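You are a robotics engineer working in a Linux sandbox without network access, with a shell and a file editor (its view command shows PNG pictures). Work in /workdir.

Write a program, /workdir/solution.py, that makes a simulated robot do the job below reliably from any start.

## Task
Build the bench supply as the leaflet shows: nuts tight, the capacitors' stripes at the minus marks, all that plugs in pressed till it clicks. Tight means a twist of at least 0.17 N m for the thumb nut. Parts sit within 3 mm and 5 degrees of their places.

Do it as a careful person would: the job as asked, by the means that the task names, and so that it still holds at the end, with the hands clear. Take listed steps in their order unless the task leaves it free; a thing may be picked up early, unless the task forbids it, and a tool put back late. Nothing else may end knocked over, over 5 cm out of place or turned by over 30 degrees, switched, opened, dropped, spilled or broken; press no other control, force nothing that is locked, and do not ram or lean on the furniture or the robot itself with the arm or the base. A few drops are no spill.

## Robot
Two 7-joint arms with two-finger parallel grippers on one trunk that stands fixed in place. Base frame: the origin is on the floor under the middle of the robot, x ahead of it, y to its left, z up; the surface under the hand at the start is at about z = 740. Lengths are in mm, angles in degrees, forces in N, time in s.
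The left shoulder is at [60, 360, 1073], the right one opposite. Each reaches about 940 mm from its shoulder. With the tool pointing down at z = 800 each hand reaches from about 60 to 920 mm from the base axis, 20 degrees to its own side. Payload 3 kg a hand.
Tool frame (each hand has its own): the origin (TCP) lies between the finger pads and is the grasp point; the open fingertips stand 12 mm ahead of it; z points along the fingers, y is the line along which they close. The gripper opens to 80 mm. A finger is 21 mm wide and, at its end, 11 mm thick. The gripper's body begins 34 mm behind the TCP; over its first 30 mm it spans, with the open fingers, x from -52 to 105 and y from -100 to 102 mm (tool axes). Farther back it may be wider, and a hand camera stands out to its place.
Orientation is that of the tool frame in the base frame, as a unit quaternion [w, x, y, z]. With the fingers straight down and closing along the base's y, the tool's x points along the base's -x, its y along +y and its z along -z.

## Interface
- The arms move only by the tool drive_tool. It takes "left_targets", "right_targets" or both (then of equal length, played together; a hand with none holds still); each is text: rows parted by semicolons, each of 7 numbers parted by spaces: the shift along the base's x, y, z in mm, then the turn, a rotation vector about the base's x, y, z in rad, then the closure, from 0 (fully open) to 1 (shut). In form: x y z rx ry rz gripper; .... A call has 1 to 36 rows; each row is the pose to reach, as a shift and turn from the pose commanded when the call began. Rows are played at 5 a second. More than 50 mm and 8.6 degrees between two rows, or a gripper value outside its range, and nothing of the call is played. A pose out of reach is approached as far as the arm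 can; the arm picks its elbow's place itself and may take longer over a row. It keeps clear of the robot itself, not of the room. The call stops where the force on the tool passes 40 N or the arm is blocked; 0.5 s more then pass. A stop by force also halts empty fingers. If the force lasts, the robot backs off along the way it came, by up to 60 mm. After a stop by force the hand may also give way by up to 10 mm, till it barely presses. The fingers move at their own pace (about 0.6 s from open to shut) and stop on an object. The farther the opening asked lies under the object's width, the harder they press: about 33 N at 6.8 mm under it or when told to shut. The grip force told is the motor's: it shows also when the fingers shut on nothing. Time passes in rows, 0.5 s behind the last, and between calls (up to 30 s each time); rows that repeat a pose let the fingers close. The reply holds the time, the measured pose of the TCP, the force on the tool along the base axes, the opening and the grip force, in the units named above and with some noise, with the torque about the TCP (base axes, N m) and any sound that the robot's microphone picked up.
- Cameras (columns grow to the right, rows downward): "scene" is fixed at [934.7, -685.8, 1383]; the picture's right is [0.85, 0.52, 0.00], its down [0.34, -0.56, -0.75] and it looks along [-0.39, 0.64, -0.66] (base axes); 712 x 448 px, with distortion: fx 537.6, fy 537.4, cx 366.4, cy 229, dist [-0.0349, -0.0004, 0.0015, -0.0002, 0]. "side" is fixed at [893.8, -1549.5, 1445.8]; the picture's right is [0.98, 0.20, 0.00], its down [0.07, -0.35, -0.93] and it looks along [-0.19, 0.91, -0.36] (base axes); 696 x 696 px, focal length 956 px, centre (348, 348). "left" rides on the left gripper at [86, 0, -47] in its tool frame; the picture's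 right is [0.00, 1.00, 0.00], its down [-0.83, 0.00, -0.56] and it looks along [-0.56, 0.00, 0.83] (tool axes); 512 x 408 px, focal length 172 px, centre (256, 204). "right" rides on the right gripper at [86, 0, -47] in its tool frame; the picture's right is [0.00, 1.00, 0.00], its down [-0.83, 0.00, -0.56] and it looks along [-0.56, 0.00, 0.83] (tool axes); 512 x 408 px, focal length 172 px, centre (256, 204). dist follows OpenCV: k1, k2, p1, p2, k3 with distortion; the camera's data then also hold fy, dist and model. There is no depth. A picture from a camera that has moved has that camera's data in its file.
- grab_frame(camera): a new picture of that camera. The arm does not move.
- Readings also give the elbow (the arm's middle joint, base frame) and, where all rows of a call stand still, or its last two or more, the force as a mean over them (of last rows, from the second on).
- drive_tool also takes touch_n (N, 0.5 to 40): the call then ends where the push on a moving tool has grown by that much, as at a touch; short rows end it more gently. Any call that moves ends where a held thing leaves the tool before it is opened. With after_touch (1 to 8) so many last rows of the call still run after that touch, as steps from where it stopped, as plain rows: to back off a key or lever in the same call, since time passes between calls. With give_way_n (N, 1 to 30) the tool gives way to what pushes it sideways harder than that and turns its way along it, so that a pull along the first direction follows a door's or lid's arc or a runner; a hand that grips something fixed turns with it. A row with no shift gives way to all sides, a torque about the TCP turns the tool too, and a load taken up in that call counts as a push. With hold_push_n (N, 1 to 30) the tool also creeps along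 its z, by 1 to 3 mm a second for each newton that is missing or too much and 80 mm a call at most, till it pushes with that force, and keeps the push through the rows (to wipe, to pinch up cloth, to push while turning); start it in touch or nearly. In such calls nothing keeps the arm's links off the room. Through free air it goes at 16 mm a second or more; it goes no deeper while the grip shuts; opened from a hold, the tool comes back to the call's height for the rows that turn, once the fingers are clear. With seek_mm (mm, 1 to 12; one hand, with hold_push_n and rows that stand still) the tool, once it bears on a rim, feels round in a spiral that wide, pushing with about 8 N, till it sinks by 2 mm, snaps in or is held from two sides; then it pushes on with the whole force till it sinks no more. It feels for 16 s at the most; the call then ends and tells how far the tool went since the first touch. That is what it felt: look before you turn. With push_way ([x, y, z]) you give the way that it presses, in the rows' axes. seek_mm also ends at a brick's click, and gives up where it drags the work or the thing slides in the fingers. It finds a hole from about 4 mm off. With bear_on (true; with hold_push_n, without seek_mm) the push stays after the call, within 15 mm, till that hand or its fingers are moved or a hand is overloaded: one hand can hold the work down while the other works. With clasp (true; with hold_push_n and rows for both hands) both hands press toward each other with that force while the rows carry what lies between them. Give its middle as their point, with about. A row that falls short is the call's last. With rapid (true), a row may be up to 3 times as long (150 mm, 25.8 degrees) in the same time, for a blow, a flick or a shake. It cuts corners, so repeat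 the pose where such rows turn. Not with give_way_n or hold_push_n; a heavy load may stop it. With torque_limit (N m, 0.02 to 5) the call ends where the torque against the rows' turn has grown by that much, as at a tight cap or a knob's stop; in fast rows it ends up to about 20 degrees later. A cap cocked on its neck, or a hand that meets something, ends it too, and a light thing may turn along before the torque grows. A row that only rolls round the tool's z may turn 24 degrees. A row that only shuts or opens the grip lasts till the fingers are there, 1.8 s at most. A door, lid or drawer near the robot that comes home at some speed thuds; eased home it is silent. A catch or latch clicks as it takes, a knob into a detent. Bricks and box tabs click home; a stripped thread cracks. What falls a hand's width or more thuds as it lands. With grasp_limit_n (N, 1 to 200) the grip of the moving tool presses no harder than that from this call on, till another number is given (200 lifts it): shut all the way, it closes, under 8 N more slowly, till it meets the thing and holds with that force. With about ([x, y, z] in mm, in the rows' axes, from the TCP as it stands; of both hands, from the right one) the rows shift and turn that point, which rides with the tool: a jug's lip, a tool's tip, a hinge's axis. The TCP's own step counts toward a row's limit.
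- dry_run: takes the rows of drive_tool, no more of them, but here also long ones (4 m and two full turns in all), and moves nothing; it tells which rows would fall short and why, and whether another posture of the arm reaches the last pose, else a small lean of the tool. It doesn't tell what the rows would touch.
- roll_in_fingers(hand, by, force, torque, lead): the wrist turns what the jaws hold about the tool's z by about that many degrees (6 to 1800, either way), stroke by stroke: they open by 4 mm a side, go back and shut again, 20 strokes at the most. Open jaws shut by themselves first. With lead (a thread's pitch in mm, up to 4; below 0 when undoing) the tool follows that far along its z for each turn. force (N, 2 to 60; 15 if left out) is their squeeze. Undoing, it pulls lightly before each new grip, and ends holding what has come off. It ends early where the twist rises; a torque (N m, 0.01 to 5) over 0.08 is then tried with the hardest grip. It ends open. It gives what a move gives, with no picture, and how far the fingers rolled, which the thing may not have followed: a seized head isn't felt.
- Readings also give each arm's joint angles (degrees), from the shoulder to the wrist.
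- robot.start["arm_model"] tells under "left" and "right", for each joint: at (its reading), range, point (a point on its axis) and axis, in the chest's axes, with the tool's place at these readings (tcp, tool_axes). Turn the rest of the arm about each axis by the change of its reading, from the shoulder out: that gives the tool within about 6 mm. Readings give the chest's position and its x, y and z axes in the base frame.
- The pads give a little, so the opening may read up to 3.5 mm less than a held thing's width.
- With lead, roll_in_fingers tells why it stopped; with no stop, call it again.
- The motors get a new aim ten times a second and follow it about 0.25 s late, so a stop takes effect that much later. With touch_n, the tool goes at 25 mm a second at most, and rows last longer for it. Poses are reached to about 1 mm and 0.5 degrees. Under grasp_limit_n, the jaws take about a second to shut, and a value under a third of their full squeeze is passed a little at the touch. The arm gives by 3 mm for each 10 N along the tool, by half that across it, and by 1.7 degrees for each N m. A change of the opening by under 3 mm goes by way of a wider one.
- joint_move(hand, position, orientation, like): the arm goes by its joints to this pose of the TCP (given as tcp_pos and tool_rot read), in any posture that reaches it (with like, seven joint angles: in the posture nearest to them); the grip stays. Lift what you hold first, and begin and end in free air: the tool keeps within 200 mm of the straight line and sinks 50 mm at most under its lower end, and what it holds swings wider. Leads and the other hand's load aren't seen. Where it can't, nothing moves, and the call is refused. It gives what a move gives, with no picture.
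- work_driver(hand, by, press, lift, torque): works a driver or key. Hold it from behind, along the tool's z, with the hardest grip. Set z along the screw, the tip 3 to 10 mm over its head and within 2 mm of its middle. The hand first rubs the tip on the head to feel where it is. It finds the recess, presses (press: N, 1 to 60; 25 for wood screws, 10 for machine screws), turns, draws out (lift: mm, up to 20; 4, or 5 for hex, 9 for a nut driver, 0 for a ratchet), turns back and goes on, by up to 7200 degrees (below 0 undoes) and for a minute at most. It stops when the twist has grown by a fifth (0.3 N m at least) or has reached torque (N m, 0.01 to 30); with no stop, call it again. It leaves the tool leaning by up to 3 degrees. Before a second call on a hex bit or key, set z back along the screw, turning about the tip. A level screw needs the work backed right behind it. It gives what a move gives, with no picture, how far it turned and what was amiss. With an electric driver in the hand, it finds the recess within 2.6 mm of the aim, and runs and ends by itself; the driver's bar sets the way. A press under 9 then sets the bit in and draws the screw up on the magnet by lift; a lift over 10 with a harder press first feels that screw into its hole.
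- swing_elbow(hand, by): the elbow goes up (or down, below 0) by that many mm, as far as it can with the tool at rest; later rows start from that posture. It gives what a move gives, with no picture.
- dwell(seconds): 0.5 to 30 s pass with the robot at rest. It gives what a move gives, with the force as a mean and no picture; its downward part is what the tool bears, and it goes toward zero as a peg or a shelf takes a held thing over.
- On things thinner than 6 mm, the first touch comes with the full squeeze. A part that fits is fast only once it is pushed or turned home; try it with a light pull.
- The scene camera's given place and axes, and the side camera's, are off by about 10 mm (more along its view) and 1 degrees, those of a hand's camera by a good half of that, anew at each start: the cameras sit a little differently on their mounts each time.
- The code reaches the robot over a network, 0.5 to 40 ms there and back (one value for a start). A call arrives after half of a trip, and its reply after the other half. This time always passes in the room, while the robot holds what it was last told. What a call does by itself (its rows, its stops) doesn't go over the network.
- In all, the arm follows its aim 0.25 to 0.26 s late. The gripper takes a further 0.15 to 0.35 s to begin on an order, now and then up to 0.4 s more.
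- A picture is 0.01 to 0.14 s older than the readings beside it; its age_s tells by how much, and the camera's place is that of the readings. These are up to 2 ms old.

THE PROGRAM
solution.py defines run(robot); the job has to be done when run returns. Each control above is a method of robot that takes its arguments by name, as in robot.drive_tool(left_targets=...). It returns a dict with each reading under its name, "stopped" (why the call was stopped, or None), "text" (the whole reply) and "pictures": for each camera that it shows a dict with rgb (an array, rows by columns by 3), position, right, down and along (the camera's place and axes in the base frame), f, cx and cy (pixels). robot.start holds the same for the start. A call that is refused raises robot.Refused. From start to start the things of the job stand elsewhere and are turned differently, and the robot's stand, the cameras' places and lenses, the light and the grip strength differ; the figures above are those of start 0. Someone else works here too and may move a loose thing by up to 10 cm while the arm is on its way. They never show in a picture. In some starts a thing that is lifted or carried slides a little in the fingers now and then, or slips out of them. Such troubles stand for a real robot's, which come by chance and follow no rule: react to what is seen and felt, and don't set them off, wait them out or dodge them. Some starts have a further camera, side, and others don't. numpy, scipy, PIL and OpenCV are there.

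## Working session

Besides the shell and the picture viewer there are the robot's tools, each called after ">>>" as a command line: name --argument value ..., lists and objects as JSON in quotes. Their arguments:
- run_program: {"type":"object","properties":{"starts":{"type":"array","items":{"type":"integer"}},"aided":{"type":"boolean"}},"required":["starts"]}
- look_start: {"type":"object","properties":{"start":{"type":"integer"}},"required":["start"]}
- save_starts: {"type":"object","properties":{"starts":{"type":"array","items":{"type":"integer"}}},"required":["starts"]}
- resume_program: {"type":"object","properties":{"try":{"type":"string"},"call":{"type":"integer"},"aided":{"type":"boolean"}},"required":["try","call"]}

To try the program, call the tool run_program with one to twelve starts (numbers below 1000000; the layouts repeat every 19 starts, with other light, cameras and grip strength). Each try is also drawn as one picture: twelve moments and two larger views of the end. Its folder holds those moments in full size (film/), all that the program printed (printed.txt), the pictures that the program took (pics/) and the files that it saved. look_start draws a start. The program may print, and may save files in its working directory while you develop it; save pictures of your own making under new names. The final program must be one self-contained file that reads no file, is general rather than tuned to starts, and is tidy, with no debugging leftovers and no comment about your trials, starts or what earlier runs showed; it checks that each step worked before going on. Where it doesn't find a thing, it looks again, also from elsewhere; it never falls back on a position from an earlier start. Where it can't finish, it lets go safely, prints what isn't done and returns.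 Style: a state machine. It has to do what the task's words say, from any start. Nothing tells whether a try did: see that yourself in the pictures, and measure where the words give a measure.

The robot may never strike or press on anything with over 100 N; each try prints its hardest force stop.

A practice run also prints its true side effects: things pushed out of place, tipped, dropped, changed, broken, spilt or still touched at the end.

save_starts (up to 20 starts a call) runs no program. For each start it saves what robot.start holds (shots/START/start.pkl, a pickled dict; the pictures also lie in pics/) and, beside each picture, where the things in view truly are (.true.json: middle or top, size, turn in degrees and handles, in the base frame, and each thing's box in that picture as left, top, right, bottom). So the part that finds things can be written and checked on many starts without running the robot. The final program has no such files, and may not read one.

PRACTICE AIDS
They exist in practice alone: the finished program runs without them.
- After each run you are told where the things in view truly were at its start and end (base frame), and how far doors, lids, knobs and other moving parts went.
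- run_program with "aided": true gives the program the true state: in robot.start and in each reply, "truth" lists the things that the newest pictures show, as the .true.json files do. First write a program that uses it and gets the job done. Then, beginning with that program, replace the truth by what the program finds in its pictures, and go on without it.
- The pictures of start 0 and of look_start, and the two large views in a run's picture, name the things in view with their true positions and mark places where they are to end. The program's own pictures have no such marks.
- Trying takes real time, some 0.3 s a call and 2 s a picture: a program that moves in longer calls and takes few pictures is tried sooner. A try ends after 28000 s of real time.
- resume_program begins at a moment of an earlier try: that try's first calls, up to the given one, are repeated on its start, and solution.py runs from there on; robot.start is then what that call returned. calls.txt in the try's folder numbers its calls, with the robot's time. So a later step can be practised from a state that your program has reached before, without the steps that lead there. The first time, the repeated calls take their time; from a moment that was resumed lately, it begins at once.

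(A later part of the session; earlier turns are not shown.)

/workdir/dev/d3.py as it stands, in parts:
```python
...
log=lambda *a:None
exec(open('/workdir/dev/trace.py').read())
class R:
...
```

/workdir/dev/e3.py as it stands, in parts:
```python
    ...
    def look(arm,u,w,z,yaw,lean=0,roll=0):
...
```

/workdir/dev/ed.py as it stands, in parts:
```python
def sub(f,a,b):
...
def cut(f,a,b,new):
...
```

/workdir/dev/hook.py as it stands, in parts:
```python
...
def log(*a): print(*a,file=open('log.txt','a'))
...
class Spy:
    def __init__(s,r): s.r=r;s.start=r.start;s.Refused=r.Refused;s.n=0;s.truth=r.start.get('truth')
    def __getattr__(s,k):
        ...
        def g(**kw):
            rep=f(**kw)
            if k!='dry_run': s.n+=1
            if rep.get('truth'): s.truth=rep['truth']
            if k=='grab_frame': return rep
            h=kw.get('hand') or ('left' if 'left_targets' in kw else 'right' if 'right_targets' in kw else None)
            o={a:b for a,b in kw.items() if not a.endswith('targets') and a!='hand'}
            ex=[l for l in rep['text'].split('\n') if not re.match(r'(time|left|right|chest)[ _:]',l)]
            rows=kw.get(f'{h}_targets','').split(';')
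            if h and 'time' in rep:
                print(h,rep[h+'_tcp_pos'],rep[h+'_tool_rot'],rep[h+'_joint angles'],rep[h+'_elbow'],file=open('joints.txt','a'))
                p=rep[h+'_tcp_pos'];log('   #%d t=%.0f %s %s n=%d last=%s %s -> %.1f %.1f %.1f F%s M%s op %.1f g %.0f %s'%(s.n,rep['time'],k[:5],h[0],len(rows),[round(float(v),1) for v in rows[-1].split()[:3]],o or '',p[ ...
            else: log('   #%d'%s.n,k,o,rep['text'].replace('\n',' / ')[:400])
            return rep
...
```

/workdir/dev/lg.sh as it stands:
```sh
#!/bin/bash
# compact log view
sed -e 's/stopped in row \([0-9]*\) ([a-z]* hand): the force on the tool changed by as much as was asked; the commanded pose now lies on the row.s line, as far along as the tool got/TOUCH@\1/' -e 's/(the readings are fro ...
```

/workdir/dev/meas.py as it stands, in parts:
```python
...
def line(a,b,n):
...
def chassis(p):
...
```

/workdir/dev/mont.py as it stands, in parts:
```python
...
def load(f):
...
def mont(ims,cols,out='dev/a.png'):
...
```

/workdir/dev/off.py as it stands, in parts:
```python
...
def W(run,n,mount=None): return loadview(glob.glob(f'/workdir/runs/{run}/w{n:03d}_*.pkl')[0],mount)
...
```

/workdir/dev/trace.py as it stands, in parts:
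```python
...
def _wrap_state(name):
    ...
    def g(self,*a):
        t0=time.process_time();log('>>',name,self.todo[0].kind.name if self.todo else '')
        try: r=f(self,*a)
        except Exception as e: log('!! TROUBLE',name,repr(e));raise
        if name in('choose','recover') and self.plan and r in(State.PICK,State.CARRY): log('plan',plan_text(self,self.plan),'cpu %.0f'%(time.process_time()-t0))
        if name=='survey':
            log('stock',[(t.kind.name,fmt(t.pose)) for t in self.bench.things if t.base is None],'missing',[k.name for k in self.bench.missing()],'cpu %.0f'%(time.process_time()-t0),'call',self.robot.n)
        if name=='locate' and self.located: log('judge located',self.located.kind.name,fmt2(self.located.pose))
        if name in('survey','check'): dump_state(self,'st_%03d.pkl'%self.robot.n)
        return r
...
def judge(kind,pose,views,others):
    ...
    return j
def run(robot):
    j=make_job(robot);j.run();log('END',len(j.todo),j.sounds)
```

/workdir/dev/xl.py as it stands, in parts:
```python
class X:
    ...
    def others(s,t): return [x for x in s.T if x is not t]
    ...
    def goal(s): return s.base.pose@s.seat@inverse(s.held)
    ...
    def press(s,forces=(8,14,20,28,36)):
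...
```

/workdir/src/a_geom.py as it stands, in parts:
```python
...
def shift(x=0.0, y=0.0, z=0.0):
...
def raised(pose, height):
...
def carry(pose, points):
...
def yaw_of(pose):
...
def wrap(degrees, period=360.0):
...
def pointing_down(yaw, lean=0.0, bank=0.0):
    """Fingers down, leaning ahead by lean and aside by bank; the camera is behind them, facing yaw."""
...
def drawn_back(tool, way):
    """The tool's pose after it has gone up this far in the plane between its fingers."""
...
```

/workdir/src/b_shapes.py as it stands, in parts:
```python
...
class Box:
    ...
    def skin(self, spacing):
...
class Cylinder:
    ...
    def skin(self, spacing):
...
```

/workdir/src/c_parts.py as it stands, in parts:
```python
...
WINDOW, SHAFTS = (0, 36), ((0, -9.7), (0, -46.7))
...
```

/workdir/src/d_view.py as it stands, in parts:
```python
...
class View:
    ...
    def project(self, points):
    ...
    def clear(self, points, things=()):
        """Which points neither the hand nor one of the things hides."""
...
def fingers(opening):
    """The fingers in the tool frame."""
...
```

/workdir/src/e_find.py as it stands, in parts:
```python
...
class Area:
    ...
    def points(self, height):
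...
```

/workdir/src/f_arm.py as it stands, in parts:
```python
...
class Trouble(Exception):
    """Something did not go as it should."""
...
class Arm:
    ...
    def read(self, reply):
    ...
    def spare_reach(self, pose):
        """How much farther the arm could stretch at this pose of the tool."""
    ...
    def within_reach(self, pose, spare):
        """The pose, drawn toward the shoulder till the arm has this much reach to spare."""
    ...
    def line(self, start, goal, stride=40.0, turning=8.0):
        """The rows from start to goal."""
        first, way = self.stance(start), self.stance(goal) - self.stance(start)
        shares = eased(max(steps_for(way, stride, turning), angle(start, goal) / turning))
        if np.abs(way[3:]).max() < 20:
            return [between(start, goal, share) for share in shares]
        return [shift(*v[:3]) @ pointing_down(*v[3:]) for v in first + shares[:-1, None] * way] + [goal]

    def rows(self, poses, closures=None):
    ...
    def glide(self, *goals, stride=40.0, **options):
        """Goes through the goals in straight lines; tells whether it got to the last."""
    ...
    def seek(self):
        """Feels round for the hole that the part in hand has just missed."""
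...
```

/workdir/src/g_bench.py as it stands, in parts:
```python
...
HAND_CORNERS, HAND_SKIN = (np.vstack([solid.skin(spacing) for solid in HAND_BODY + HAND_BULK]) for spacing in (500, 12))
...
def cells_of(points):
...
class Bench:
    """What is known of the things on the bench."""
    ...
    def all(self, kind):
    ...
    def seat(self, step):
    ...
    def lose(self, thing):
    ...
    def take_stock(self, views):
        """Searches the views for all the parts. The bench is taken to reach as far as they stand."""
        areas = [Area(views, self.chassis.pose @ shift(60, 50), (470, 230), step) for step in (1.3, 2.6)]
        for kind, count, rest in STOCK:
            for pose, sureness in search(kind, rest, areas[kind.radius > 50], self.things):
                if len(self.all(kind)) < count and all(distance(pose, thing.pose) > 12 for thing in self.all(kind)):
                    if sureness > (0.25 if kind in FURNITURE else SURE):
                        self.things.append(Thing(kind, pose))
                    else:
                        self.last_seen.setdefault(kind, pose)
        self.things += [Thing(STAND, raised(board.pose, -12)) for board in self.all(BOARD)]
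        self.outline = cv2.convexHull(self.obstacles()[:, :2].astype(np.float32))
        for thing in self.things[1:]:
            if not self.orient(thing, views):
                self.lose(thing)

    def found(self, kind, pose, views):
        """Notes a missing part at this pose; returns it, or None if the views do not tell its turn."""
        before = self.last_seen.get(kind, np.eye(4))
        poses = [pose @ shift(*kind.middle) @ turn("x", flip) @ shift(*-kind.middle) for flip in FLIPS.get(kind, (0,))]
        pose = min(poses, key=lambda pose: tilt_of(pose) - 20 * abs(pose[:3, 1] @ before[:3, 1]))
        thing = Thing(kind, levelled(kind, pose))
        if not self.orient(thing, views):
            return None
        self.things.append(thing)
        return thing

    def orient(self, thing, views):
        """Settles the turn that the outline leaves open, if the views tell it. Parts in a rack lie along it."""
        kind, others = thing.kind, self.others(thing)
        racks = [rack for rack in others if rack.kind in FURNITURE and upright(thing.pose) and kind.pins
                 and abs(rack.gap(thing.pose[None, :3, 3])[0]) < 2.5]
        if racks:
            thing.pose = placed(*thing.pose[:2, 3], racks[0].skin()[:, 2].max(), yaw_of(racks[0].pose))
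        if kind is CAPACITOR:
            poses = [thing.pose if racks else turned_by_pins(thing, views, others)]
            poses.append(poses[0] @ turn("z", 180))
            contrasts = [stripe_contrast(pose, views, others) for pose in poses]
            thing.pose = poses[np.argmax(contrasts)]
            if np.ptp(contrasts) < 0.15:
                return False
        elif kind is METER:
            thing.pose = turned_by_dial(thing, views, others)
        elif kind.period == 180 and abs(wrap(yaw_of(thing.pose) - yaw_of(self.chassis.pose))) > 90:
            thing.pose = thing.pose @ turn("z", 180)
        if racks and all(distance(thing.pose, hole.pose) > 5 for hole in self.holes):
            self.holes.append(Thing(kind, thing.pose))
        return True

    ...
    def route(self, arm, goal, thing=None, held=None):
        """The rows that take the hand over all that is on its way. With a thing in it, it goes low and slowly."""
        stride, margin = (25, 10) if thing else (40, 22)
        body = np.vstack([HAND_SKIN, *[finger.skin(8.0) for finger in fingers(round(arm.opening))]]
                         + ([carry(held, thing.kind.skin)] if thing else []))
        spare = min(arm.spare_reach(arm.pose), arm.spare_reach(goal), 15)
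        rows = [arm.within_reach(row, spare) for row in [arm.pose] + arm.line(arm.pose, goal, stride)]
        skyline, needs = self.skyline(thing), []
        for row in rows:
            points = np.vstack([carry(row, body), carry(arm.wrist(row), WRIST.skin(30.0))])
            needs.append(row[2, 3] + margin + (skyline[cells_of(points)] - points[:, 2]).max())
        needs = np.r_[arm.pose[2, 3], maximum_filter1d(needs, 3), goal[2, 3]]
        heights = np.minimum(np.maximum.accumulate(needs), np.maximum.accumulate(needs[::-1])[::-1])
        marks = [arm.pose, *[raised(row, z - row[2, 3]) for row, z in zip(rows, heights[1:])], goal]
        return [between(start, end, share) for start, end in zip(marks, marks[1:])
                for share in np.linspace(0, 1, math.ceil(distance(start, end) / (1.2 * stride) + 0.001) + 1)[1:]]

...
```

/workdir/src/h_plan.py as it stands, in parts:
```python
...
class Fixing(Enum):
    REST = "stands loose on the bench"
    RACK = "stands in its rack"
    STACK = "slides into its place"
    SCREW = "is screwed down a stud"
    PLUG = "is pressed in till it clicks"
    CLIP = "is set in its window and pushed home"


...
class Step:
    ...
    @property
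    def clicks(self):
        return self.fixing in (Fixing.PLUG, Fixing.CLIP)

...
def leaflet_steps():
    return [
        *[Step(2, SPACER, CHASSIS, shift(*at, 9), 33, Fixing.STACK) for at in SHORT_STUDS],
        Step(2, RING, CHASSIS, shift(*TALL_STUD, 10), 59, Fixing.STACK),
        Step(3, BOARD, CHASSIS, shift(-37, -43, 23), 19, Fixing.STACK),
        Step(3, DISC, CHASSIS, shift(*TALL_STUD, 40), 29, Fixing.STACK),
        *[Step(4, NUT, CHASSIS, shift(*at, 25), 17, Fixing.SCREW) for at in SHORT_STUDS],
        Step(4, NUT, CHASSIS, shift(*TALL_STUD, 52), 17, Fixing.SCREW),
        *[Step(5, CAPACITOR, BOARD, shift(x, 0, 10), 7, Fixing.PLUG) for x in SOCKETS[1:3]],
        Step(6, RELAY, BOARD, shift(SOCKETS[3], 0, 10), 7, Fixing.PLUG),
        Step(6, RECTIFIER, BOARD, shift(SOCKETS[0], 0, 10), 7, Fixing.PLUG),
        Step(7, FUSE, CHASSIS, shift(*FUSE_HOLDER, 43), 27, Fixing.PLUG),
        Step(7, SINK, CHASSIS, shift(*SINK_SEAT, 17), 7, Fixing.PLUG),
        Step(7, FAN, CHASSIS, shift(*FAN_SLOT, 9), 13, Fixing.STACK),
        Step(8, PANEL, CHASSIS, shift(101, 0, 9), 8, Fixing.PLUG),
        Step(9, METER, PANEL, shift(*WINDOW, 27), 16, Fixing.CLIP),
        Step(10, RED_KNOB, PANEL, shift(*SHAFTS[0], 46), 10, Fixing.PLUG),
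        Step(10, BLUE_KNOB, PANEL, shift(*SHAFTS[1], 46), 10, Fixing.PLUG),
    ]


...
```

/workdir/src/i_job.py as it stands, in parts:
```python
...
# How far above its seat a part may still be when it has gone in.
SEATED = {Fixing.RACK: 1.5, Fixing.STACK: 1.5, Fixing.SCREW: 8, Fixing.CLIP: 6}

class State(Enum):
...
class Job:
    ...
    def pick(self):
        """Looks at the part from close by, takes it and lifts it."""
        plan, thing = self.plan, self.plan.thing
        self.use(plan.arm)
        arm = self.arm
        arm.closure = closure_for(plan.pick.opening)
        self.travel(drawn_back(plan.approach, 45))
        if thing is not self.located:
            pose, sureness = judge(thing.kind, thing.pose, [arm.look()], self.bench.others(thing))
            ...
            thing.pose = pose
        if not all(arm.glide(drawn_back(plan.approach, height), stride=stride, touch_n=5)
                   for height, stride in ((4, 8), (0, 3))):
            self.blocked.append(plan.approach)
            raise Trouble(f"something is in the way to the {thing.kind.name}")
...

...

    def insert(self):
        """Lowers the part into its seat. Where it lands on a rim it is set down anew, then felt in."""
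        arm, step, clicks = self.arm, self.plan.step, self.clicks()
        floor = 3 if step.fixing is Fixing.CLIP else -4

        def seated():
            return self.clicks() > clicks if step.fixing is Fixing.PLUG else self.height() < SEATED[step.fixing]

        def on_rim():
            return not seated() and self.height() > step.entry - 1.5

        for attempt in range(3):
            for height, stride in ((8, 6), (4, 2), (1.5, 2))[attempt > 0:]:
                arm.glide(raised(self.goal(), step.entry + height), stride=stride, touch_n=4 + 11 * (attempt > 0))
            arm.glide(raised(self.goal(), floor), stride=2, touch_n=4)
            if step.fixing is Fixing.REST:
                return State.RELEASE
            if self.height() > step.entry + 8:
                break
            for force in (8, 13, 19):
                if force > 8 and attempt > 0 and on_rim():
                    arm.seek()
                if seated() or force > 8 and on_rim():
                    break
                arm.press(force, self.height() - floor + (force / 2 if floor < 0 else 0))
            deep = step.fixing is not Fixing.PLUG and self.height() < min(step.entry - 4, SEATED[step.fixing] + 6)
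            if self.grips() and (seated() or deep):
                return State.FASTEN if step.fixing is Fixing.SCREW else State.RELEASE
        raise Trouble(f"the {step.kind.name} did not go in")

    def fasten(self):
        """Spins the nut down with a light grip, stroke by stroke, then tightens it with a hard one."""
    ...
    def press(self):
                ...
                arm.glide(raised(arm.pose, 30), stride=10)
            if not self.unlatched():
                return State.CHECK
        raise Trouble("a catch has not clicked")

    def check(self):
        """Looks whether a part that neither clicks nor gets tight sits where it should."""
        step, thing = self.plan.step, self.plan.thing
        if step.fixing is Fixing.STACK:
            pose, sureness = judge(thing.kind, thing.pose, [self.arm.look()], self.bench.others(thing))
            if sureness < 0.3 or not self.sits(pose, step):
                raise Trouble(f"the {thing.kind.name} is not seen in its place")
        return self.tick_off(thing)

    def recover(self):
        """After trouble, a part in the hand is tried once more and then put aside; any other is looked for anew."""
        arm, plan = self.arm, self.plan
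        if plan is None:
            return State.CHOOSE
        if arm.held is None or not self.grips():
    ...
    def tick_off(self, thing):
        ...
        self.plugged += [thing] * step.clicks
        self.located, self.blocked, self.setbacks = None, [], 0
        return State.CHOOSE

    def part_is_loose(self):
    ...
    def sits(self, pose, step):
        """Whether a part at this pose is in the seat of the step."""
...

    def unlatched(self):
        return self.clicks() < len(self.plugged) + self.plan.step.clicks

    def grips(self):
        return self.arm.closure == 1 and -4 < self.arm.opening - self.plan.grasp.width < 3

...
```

```bash
cd /workdir && dev/lg.sh runs/024_start0/log.txt | grep -B7 -m1 'TROUBLE' | cut -c1-220; echo; dev/lg.sh runs/024_start7/log.txt | grep -B9 -A12 -m1 'TROUBLE' | cut -c1-260; echo; dev/lg.sh runs/024_start7/log.txt | grep -B6 -A22 -m1 'no longer where' | grep -v '^#' | cut -c1-200;  dev/lg.sh runs/024_start7/log.txt | grep -B12 -A22 -m1 'no way to take the fan' | cut -c1-330
```

```text
>> choose spacer
#19 dry_run {} every row is in reach
plan spacer STACK left score 0.98 ease 1.00/1.00 w 14 skew 0 z 15 lean 0->0 bank 0 yaw -10->-10 open 26/26 cost 0.00 [534.1 126.8 0.0 | yaw -39.6 tilt 0.0] cpu 1
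>> pick spacer
#20 t=39 l n=9 [43.5, 131.8, -4.1] -> 534.2 127.5 60.0 F[-0.5, 0.0, 1.2] op 25.7 g 0 
judge pick spacer [0.2 0.2 0. ] 0.0 0.71
#22 t=42 l n=8 [0.2, -0.7, -41.0] {touch_n: 5} -> 534.3 126.1 25.6 F[-0.8, -0.2, 0.8] op 25.7 g 0 TOUCH@8
!! TROUBLE pick Trouble(something is in the way to the spacer)

#34 t=56 l n=11 [-48.1, -38.1, 20.2] -> 499.5 120.9 143.4 F[0.4, 0.2, 0.8] op 80.0 g 0 
#36 t=58 l n=7 [48.2, -146.3, -0.4] -> 548.5 -25.8 142.9 F[0.0, -0.6, 0.0] op 80.0 g 0 
#38 t=61 l n=9 [18.7, 45.4, 0.1] -> 566.8 21.3 143.3 F[-0.1, -0.7, 0.7] op 80.0 g 0 
stock [(chassis, [580.0 -76.2 0.0 | yaw -47.5 tilt 0.0]), (board, [576.2 187.3 12.0 | yaw -45.0 tilt 0.0]), (panel, [750.8 19.6 0.0 | yaw 46.8 tilt 0.0]), (transformer, [351.1 92.4 0.0 | yaw -47.5 tilt 0.0]), (clamp disc, [435.1 49.0 0.0 | yaw -47.5 tilt 0.0])
>> choose spacer
#39 dry_run {} every row is in reach
plan spacer STACK left score 0.98 ease 1.00/1.00 w 14 skew 0 z 15 lean 0->0 bank 0 yaw -48->-28 open 26/26 cost 0.00 [473.7 164.1 0.0 | yaw -47.5 tilt 0.0] cpu 1
>> pick spacer
#40 t=92 l n=12 [-93.1, 142.8, -83.3] -> 567.2 20.4 80.1 F[1.2, 0.3, -0.7] op 26.4 g 0 / stopped in row 3 (left hand): the force on the tool passed its limit at 49 N 
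!! TROUBLE pick Trouble(the arm was stopped on its way)
>> recover spacer
>> let_go spacer
#41 t=93 l n=2 [0.0, 0.0, 0.0] -> 566.9 20.0 80.6 F[-0.1, 0.6, 0.8] op 25.6 g 0 
#42 t=95 l n=6 [-0.0, -0.0, 10.0] -> 565.9 20.3 90.9 F[-0.8, -0.1, -0.6] op 25.6 g 0 
#43 t=96 l n=3 [-0.1, -0.0, 30.0] -> 567.7 20.4 121.9 F[-0.8, 0.0, -0.6] op 25.6 g 0 
>> choose spacer
>> locate spacer
#44 t=101 l n=20 [-122.2, 153.9, -65.0] -> 445.2 174.9 54.7 F[0.1, 0.0, -0.1] op 79.9 g 0 
#46 t=105 l n=18 [23.3, -40.4, 2.2] -> 467.9 132.8 57.2 F[0.4, -0.5, 0.8] op 79.9 g 0 
#48 t=109 l n=16 [34.0, 21.0, -0.3] -> 501.3 153.7 57.2 F[-0.3, 0.0, 0.8] op 79.9 g 0 
#50 t=113 l n=18 [-22.4, 39.9, -0.3] -> 478.5 195.7 57.2 F[-0.3, -0.3, 0.0] op 79.9 g 0 
judge anyhow spacer [w019, w020, w021, w022] [474. 164. 740.] 90 [473.7 164.1 13.8 | yaw 35.1 tilt 178.5] [473. 164. 747.] 0.84 cpu 13

>> choose thumb nut
plan thumb nut SCREW left score 0.98 ease 1.00/1.00 w 24 skew 0 z 22 lean 0->0 bank 0 yaw 12->10 open 36/36 cost 0.00 [479.5 102.3 0.0 | yaw -47.5 tilt 0.0] cpu 1
>> pick thumb nut
judge pick thumb nut [-2.9 -1. 0. ] 0.0 0.03
!! TROUBLE pick Trouble(the thumb nut is no longer where it was)
>> recover thumb nut
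>> let_go thumb nut
>> choose thumb nut
>> locate thumb nut
judge anyhow thumb nut [w040, w041, w042, w043] [479. 102. 740.] 90 [423.4 98.7 0.0 | yaw -179.8 tilt 3.6] [423. 99. 748.] 0.58 cpu 16
judge anyhow thumb nut [w044, w045, w046, w047] [423. 99. 748.] 30 [422.3 98.8 -0.0 | yaw 0.1 tilt 2.7] [422. 98. 748.] 0.74 cpu 14
judge located thumb nut [422.4 98.4 0.0 | yaw 0.1 tilt 0.0]
>> choose thumb nut
plan thumb nut SCREW left score 0.98 ease 1.00/1.00 w 24 skew 0 z 22 lean 0->0 bank 0 yaw 60->10 open 36/36 cost 0.00 [422.4 98.4 0.0 | yaw 0.1 tilt 0.0] cpu 0
>> pick thumb nut
#427 t=895 r n=13 [0.0, 0.0, -15.5] {touch_n: 13} -> 616.6 -43.4 56.4 F[-0.9, -0.6, -1.2] op 49.6 g 44 / TOUCH@6 err [-0.3 -0. 3.9] [-0.2 0.2 0.2]
#428 t=898 r n=14 [0.0, 0.0, -17.4] {touch_n: 19} -> 616.0 -43.7 52.9 F[-1.0, -0.9, 1.0] op 49.6 g 44 heard: snap / / TOUCH@11 err [-0.4 -0.7 0.4] [-0.2 0.1 0.2]
>> release heat sink
#429 t=899 r n=2 [0.0, 0.0, 0.0] -> 617.2 -42.8 52.9 F[-0.6, -0.1, -0.1] op 61.7 g 0 
#430 t=900 r n=6 [0.0, 0.0, 10.0] -> 617.5 -41.9 61.8 F[0.4, 0.4, 0.4] op 61.7 g 0 
#431 t=902 r n=3 [0.1, 0.1, 30.0] -> 618.3 -41.7 92.3 F[-0.4, 0.3, 0.3] op 61.7 g 0 
>> check heat sink
>> choose fan
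#431 dry_run {} right hand would fall short: row 4, 5, 8, 9 (row 4: the arm is stretched; short by 68.0 mm and 281.0 degrees; another posture of the arm reaches the last pose)
#431 dry_run {} right hand would fall short: row 4, 5, 9, 10 (row 4: the arm is stretched; short by 68.0 mm and 281.0 degrees; another posture of the arm reaches the last pose)
#431 dry_run {} right hand would fall short: row 4, 5, 8, 9, 10, 11, 12, 13 (row 4: the arm is stretched; short by 68.0 mm and 281.0 degrees; another posture of the arm reaches the last pose)
#431 dry_run {} right hand would fall short: row 4, 5, 6, 7 (row 4: the arm is stretched; short by 65.0 mm and 271.0 degrees; another posture of the arm reaches the last pose)
!! TROUBLE choose Trouble(there is no way to take the fan)
>> recover fan
>> choose fan
>> locate fan
#432 t=912 r n=32 [237.8, -63.4, -21.4] -> 854.6 -107.0 69.7 F[-0.3, -0.1, -0.3] op 79.5 g 0 
#434 t=914 r n=8 [-2.0, -17.8, 1.2] -> 853.2 -123.4 71.3 F[0.5, -0.2, -1.0] op 79.5 g 0 
#436 t=916 r n=8 [2.9, -21.2, -0.4] -> 855.3 -145.7 71.5 F[-0.2, 0.3, 0.5] op 79.5 g 0 
#438 t=919 r n=8 [10.8, -16.3, -0.6] -> 865.6 -162.5 71.2 F[-0.7, -0.4, -0.2] op 79.5 g 0 
judge anyhow fan [w063, w064, w065, w066] [ 910. -125. 740.] 90 [918.4 -108.1 19.7 | yaw 146.6 tilt 85.2] [ 908. -126. 761.] 0.88 cpu 18
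judge located fan [906.3 -126.6 1.1 | yaw -30.4 tilt 5.7]
>> choose fan
#439 dry_run {} every row is in reach
plan fan REST right score -0.25 ease 0.64/1.00 w 12 skew -24 z 43 lean -46->-52 bank -1 yaw 216->120 open 41/24 cost 0.41 [906.3 -126.6 1.1 | yaw -30.4 tilt 5.7] cpu 3
>> pick fan
#440 t=942 r n=9 [40.4, 29.5, 18.1] -> 907.2 -131.3 90.6 F[0.1, -0.3, 0.2] op 40.3 g 0 
#441 t=944 r n=8 [-1.6, -1.2, -42.3] {touch_n: 5} -> 905.7 -133.8 46.2 F[0.4, -0.4, 0.0] op 40.3 g 0 
#442 t=946 r n=2 [-0.1, 1.3, -1.9] {touch_n: 5} -> 904.9 -132.3 44.7 F[-0.5, 0.6, 0.4] op 40.3 g 0 
#443 t=947 r n=2 [0.0, 0.0, 0.0] {grasp_limit_n: 200} -> 904.9 -132.3 44.9 F[0.3, 0.6, -0.1] op 10.8 g 44 
#444 t=948 r n=3 [0.0, 0.0, 8.0] {touch_n: 15} -> 904.7 -132.3 53.1 F[-0.9, -1.0, -0.1] op 10.8 g 44 err [466.7 272.8 9.1] [-5. -4.2 95.6]
>> carry fan
#445 t=955 r n=31 [-510.6, 191.8, 2.1] -> 395.9 58.3 54.3 F[-0.3, 0.2, 0.2] op 10.8 g 44 
fit check_slid fan [-0.3 -0. -0.2] [0. 0. 0.] 0.50
fit check_slid fan [-0.1 -0. -0.6] [0. 0. 0.] 0.33
```

```bash
cd /workdir && cat dev/off.py; ls runs/024_start7/w06* runs/024_start7/w07* | tr '\n' ' '; dev/lg.sh runs/024_start7/log.txt | grep 'fan' | grep '^plan\|^judge' | cut -c1-200
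```

```text
import glob,sys,os,json
sys.path.insert(0,'/workdir/dev')
for _f in sorted(glob.glob('/workdir/src/*.py')): exec(compile(open(_f).read(),_f,'exec'))
exec(open('/workdir/dev/hook.py').read())
from mont import mont
def loadview(f,mount=None):
    d=pickle.load(open(f,'rb'))
    if 'told' in d:
        T=d['told'];v=View(dict(rgb=d['rgb'],f=d['f'],cx=256,cy=204,position=T[:3,3],right=T[:3,0],down=T[:3,1],along=T[:3,2]),d['tool'],d['opening'],inverse(T)@d['pose'] if mount is None else mount,d.get('bench',np.zeros(3)))
    else:
        w,x,y,z=d['rot'];T=shift(*d['tcp']);T[:3,:3]=Rotation.from_quat([x,y,z,w]).as_matrix();v=View(d,T,d.get('opening') or 80,mount,np.zeros(3))
    v.name=os.path.basename(f)[:-4];return v
def oldviews(d):
    V={}
    for h in('left','right'):
        x=np.load(f'{d}/cal_{h}.npy');V[h]=[loadview(f,shift(*x[:3])@spin(x[3:])) for f in sorted(glob.glob(f'{d}/v*_{h}.pkl'))]
    return V
def W(run,n,mount=None): return loadview(glob.glob(f'/workdir/runs/{run}/w{n:03d}_*.pkl')[0],mount)
def show(run,ns,cols=3,k=1,crop=None):
    ims=[]
    for n in ns:
        v=W(run,n);im=v.rgb[::-1,::-1,::-1]
        if crop: im=im[crop[1]:crop[3],crop[0]:crop[2]]
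        im=cv2.resize(im,None,fx=k,fy=k,interpolation=cv2.INTER_CUBIC);cv2.putText(im,v.name,(3,14),0,.5,(0,255,255),1);ims.append(im)
    mont(ims,cols,'/workdir/dev/a.png')
KINDS={v.name:v for v in list(globals().values()) if isinstance(v,Kind)}
def ortho(V,F,half,z,step=1.0,things=()):
    A=Area(V,F,half,step);P=A.points(z).astype(np.float32);tot=0;ws=1e-9
    for v in V:
        px=v.project(P);w=(v.worth(P)*v.shows(px))**2;tot=tot+v.sample(px)*w[...,None]*np.exp(5-v.bench_colour[2])**(1 if v.bench_colour[2] else 0);ws=ws+w
    im=(tot/ws[...,None]).clip(0,255).astype(np.uint8)[...,::-1].copy()
    for t in things:
        for p in carry(inverse(F)@t.pose,t.kind.outline[:,:3]): cv2.circle(im,(int(round((p[0]+half[0])/step)),int(round((p[1]+half[1])/step))),0,(255,0,255),-1)
    return im[::-1].copy()
runs/024_start7/w060_right.pkl runs/024_start7/w061_right.pkl runs/024_start7/w062_right.pkl runs/024_start7/w063_right.pkl runs/024_start7/w064_right.pkl runs/024_start7/w065_right.pkl runs/024_start7/w066_right.pkl runs/024_start7/w067_right.pkl runs/024_start7/w068_right.pkl runs/024_start7/w069_right.pkl runs/024_start7/w070_right.pkl runs/024_start7/w071_right.pkl runs/024_start7/w072_right.pkl runs/024_start7/w073_right.pkl runs/024_start7/w074_right.pkl runs/024_start7/w075_right.pkl runs/024_start7/w076_right.pkl runs/024_start7/w077_right.pkl runs/024_start7/w078_right.pkl runs/024_start7/w079_right.pkl judge anyhow fan [w063, w064, w065, w066] [ 910. -125. 740.] 90 [918.4 -108.1 19.7 | yaw 146.6 tilt 85.2] [ 908. -126. 761.] 0.88 cpu 18
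judge located fan [906.3 -126.6 1.1 | yaw -30.4 tilt 5.7]
plan fan REST right score -0.25 ease 0.64/1.00 w 12 skew -24 z 43 lean -46->-52 bank -1 yaw 216->120 open 41/24 cost 0.41 [906.3 -126.6 1.1 | yaw -30.4 tilt 5.7] cpu 3
judge anyhow fan [w068, w069, w070, w071] [399. 51. 740.] 90 [390.4 64.5 20.2 | yaw -150.0 tilt 89.9] [401. 47. 760.] 0.87 cpu 22
judge located fan [400.6 46.7 0.0 | yaw 29.9 tilt 0.0]
plan fan STACK right score 0.96 ease 1.00/1.00 w 41 skew 0 z 36 lean 0->0 bank 0 yaw 30->-50 open 53/53 cost 0.00 [400.6 46.7 0.0 | yaw 29.9 tilt 0.0] cpu 0
judge check fan [-0.6 0.4 0. ] -0.4 0.83
```

```bash
cd /workdir && cat > dev/t1.py <<'E'
exec(open('/workdir/dev/off.py').read())
ims=[]
for n in (63,65,68,69,70,71):
    v=W('024_start7',n);c=v.project(np.array([401,47,760.]) if n>66 else np.array([908,-126,760.])).astype(int)
    im=cv2.getRectSubPix(v.rgb,(130,110),(float(c[0]),float(c[1])))[::-1,::-1,::-1]
    im=(255*(im/255.)**.6).astype(np.uint8)
    ims.append(cv2.resize(im,None,fx=2.5,fy=2.5,interpolation=cv2.INTER_CUBIC))
mont(ims,3,'/workdir/dev/a.png')
E
OMP_NUM_THREADS=1 python3 dev/t1.py
```

```text
(no output)
```

View /workdir/dev/a.png

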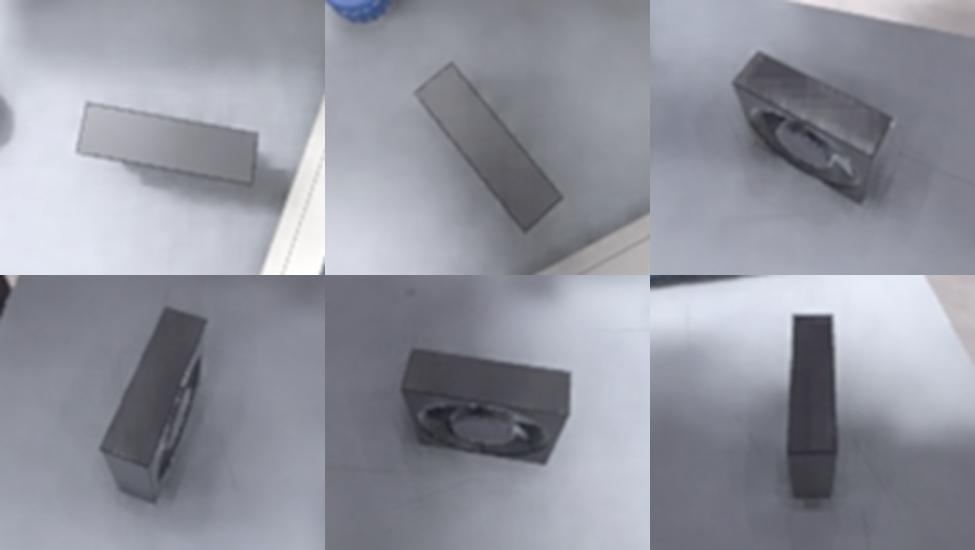

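```bash
cd /workdir && cp -r src dev/src_bak5 && cat dev/ed.py && cat > dev/p1.py <<'E'
exec(open('/workdir/dev/ed.py').read())
sub('h_plan','CLIP = "is set in its window and pushed home"','CLIP = "is let go just short of its seat and pushed home"')
sub('h_plan','shift(*SHAFTS[0], 46), 10, Fixing.PLUG','shift(*SHAFTS[0], 46), 10, Fixing.CLIP')
sub('h_plan','shift(*SHAFTS[1], 46), 10, Fixing.PLUG','shift(*SHAFTS[1], 46), 10, Fixing.CLIP')
sub('f_arm','''        return [shift(*v[:3]) @ pointing_down(*v[3:]) for v in first + shares[:-1, None] * way] + [goal]
''','''        spare = min(self.spare_reach(start), self.spare_reach(goal), 15)
        return [self.within_reach(shift(*v[:3]) @ pointing_down(*v[3:]), spare)
                for v in first + shares[:-1, None] * way] + [goal]
''')
sub('g_bench','''        body = np.vstack([HAND_SKIN, *[finger.skin(8.0) for finger in fingers(round(arm.opening))]]
                         + ([carry(held, thing.kind.skin)] if thing else []))
        spare = min(arm.spare_reach(arm.pose), arm.spare_reach(goal), 15)
        rows = [arm.within_reach(row, spare) for row in [arm.pose] + arm.line(arm.pose, goal, stride)]
        skyline, needs = self.skyline(thing), []
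''','''        openings = [arm.opening] if thing else np.linspace(arm.opening, 80 * (1 - arm.closure), 4)
        body = np.vstack([HAND_SKIN, *[finger.skin(8.0) for opening in openings for finger in fingers(round(opening))]]
                         + ([carry(held, thing.kind.skin)] if thing else []))
        rows, skyline, needs = [arm.pose] + arm.line(arm.pose, goal, stride), self.skyline(thing), []
''')
sub('g_bench','''            needs.append(row[2, 3] + margin + (skyline[cells_of(points)] - points[:, 2]).max())
''','''            rise = margin + (skyline[cells_of(points)] - points[:, 2]).max()
            needs.append(row[2, 3] + (rise if thing else max(rise, 0)))
''')
sub('g_bench','''        for thing in self.things[1:]:
            if not self.orient(thing, views):
                self.lose(thing)
''','''        for thing in self.things[1:]:
            if not self.orient(thing, views, self.chassis.pose):
                self.lose(thing)
''')
sub('g_bench','''        before = self.last_seen.get(kind, np.eye(4))
''','''        before = self.last_seen.get(kind, self.chassis.pose)
''')
sub('g_bench','''        if not self.orient(thing, views):
            return None
''','''        if not self.orient(thing, views, before):
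            return None
''')
sub('g_bench','''    def orient(self, thing, views):
        """Settles the turn that the outline leaves open, if the views tell it. Parts in a rack lie along it."""
''','''    def orient(self, thing, views, like):
        """Settles the turn that the outline leaves open, if the views tell it. Parts in a rack lie along it.

        A part that is the same from both sides is taken to be turned more or less like the given pose.
        """
''')
sub('g_bench','''kind.period == 180 and abs(wrap(yaw_of(thing.pose) - yaw_of(self.chassis.pose))) > 90:''','''kind.period == 180 and thing.pose[:3, 0] @ like[:3, 0] < 0:''')
sub('i_job','''        if not all(arm.glide(drawn_back(plan.approach, height), stride=stride, touch_n=5)
                   for height, stride in ((4, 8), (0, 3))):
''','''        if not all(any(arm.glide(drawn_back(plan.approach, height), stride=stride, touch_n=5) for _ in range(2))
                   for height, stride in ((4, 8), (0, 3))):
''')
cut('i_job','    def insert(self):','    def fasten(self):','''    def insert(self):
        """Lowers the part into its seat. Where it lands on a rim it is set down anew, then felt in."""
        arm, step, snaps = self.arm, self.plan.step, self.sounds.count("snap")
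        floor = 3.5 if step.fixing is Fixing.CLIP else -4

        def seated():
            return self.sounds.count("snap") > snaps or self.height() < SEATED[step.fixing]

        def short_of(depth):
            return not seated() and self.height() > step.entry - depth

        for attempt in range(3):
            for height, stride in ((8, 6), (4, 2), (1.5, 2))[attempt > 0:]:
                arm.glide(raised(self.goal(), step.entry + height), stride=stride, touch_n=4 + 11 * (attempt > 0))
            arm.glide(raised(self.goal(), floor), stride=2, touch_n=4)
            if step.fixing is Fixing.REST:
                return State.RELEASE
            if self.height() > step.entry + 8:
                break
            for force in (8, 13, 19):
                if force == 13 and attempt > 0 and short_of(4):
                    arm.seek()
                if seated() or force > 8 and short_of(1.5):
                    break
                arm.press(force, self.height() - floor + (force / 2 if floor < 0 else 0))
            deep = step.fixing is not Fixing.PLUG and self.height() < min(step.entry - 4, SEATED[step.fixing] + 6)
            if self.grips() and (seated() or deep):
                return State.FASTEN if step.fixing is Fixing.SCREW else State.RELEASE
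        raise Trouble(f"the {step.kind.name} did not go in")

''')
sub('i_job','SEATED = {Fixing.RACK: 1.5, Fixing.STACK: 1.5, Fixing.SCREW: 8, Fixing.CLIP: 6}','SEATED = {Fixing.RACK: 1.5, Fixing.STACK: 1.5, Fixing.SCREW: 8, Fixing.CLIP: 6, Fixing.PLUG: -math.inf}')
sub('i_job','''            if not self.unlatched():
                return State.CHECK
        raise Trouble("a catch has not clicked")
''','''            if not self.unlatched():
                break
        return State.CHECK
''')
cut('i_job','    def check(self):','    def recover(self):','''    def check(self):
        """Looks whether the part sits where it should, unless a click or a tight thread has told so."""
        step, thing = self.plan.step, self.plan.thing
        if step.clicks and "snap" not in self.sounds:
            raise Trouble(f"the {thing.kind.name} has not clicked")
        if step.fixing is Fixing.STACK or self.unlatched():
            pose, sureness = judge(thing.kind, thing.pose, [self.arm.look()], self.bench.others(thing))
            if sureness < 0.3 or not self.sits(pose, step):
                raise Trouble(f"the {thing.kind.name} is not seen in its place")
        if self.unlatched():
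            print(f"not done: a catch let go in step {step.number} and has not clicked again")
        return self.tick_off(thing)

''')
sub('i_job','''        self.located, self.blocked, self.setbacks = None, [], 0
        return''','''        self.located, self.blocked, self.setbacks = None, [], 0
        self.sounds.clear()
        return''')
cut('i_job','    def clicks(self):','    def grips(self):','''    def unlatched(self):
        """Whether, by the sounds of this step, a catch is open that should be shut."""
        return self.sounds.count("snap") - self.sounds.count("pop") < self.plan.step.clicks

''')
E
python3 dev/p1.py && python3 - <<'E'
import re
s=open('/workdir/dev/trace.py').read()
s=s.replace("t0=time.process_time();log('>>',name,","t0=time.process_time()\n        if self.robot.t>globals().get('CAP',1500) and name=='choose': log('!! CAP');return State.FINISH\n        log('>>',name,")
s=s.replace("def run(robot):\n    j=make_job","_hp=Bench.hiding_places\nBench.hiding_places=lambda s,k:_hp(s,k)[:globals().get('PLACES',6)]\ndef run(robot):\n    j=make_job")
open('/workdir/dev/trace.py','w').write(s)
s=open('/workdir/dev/hook.py').read()
s=s.replace("s.n=0;s.truth","s.n=0;s.t=0;s.truth").replace("            if k!='dry_run': s.n+=1\n","            if k!='dry_run': s.n+=1\n            s.t=rep.get('time',s.t)\n")
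open('/workdir/dev/hook.py','w').write(s)
E
cat > dev/last.py <<'E'
# dev/last.py n starts... -> dev/st/last/N.pkl with only the last n steps to do
import pickle,sys,os
os.makedirs('dev/st/last',exist_ok=True)
for s in sys.argv[2:]:
    d=pickle.load(open(f'dev/st/{s}.pkl','rb'));d['todo']=int(sys.argv[1]);pickle.dump(d,open(f'dev/st/last/{s}.pkl','wb'))
E
cp runs/024_start7/st_038.pkl dev/st/7.pkl; cp runs/024_start10/st_038.pkl dev/st/10.pkl; python3 dev/last.py 5 0 7 1 3 5 8 9 12 && python3 dev/mk.py hook trace dev/st/last/*.pkl
```

```text
def sub(f,a,b):
    f='/workdir/src/'+f if '/' not in f else f
    s=open(f).read();assert s.count(a)==1,(f,a[:60],s.count(a));open(f,'w').write(s.replace(a,b))
def cut(f,a,b,new):
    "replace from the start of a up to (not including) b"
    f='/workdir/src/'+f if '/' not in f else f
    s=open(f).read();assert s.count(a)==1,(f,a[:60],s.count(a));i=s.index(a);j=s.index(b,i) if b else len(s);open(f,'w').write(s[:i]+new+s[j:])
Traceback (most recent call last):
  File "/workdir/dev/p1.py", line 2, in <module>
    sub('h_plan','CLIP = "is set in its window and pushed home"','CLIP = "is let go just short of its seat and pushed home"')
    ~~~^^^^^^^^^^^^^^^^^^^^^^^^^^^^^^^^^^^^^^^^^^^^^^^^^^^^^^^^^^^^^^^^^^^^^^^^^^^^^^^^^^^^^^^^^^^^^^^^^^^^^^^^^^^^^^^^^^^^^^
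  File "<string>", line 3, in sub
FileNotFoundError: [Errno 2] No such file or directory: '/workdir/src/h_plan'
cp: cannot stat 'runs/024_start7/st_038.pkl': No such file or directory
cp: cannot stat 'runs/024_start10/st_038.pkl': No such file or directory
Traceback (most recent call last):
  File "/workdir/dev/last.py", line 5, in <module>
    d=pickle.load(open(f'dev/st/{s}.pkl','rb'));d['todo']=int(sys.argv[1]);pickle.dump(d,open(f'dev/st/last/{s}.pkl','wb'))
                  ~~~~^^^^^^^^^^^^^^^^^^^^^^^^
FileNotFoundError: [Errno 2] No such file or directory: 'dev/st/7.pkl'
```

```bash
cd /workdir && sed -i "s|f='/workdir/src/'+f if '/' not in f else f|f='/workdir/src/'+f.removesuffix('.py')+'.py' if '/' not in f else f|" dev/ed.py && python3 dev/p1.py && python3 - <<'E'
import re
s=open('/workdir/dev/trace.py').read()
s=s.replace("t0=time.process_time();log('>>',name,","t0=time.process_time()\n        if self.robot.t>globals().get('CAP',1500) and name=='choose': log('!! CAP');return State.FINISH\n        log('>>',name,")
s=s.replace("def run(robot):\n    j=make_job","_hp=Bench.hiding_places\nBench.hiding_places=lambda s,k:_hp(s,k)[:globals().get('PLACES',6)]\ndef run(robot):\n    j=make_job")
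open('/workdir/dev/trace.py','w').write(s)
s=open('/workdir/dev/hook.py').read()
s=s.replace("s.n=0;s.truth","s.n=0;s.t=0;s.truth").replace("            if k!='dry_run': s.n+=1\n","            if k!='dry_run': s.n+=1\n            s.t=rep.get('time',s.t)\n")
open('/workdir/dev/hook.py','w').write(s)
E
cp $(ls runs/024_start7/st_*.pkl | head -1) dev/st/7.pkl; cp $(ls runs/024_start10/st_*.pkl | head -1) dev/st/10.pkl; python3 dev/last.py 5 0 7 1 3 5 8 9 12 && python3 dev/mk.py hook trace dev/st/last/*.pkl; grep -c CAP solution.py
```

```text
8
```

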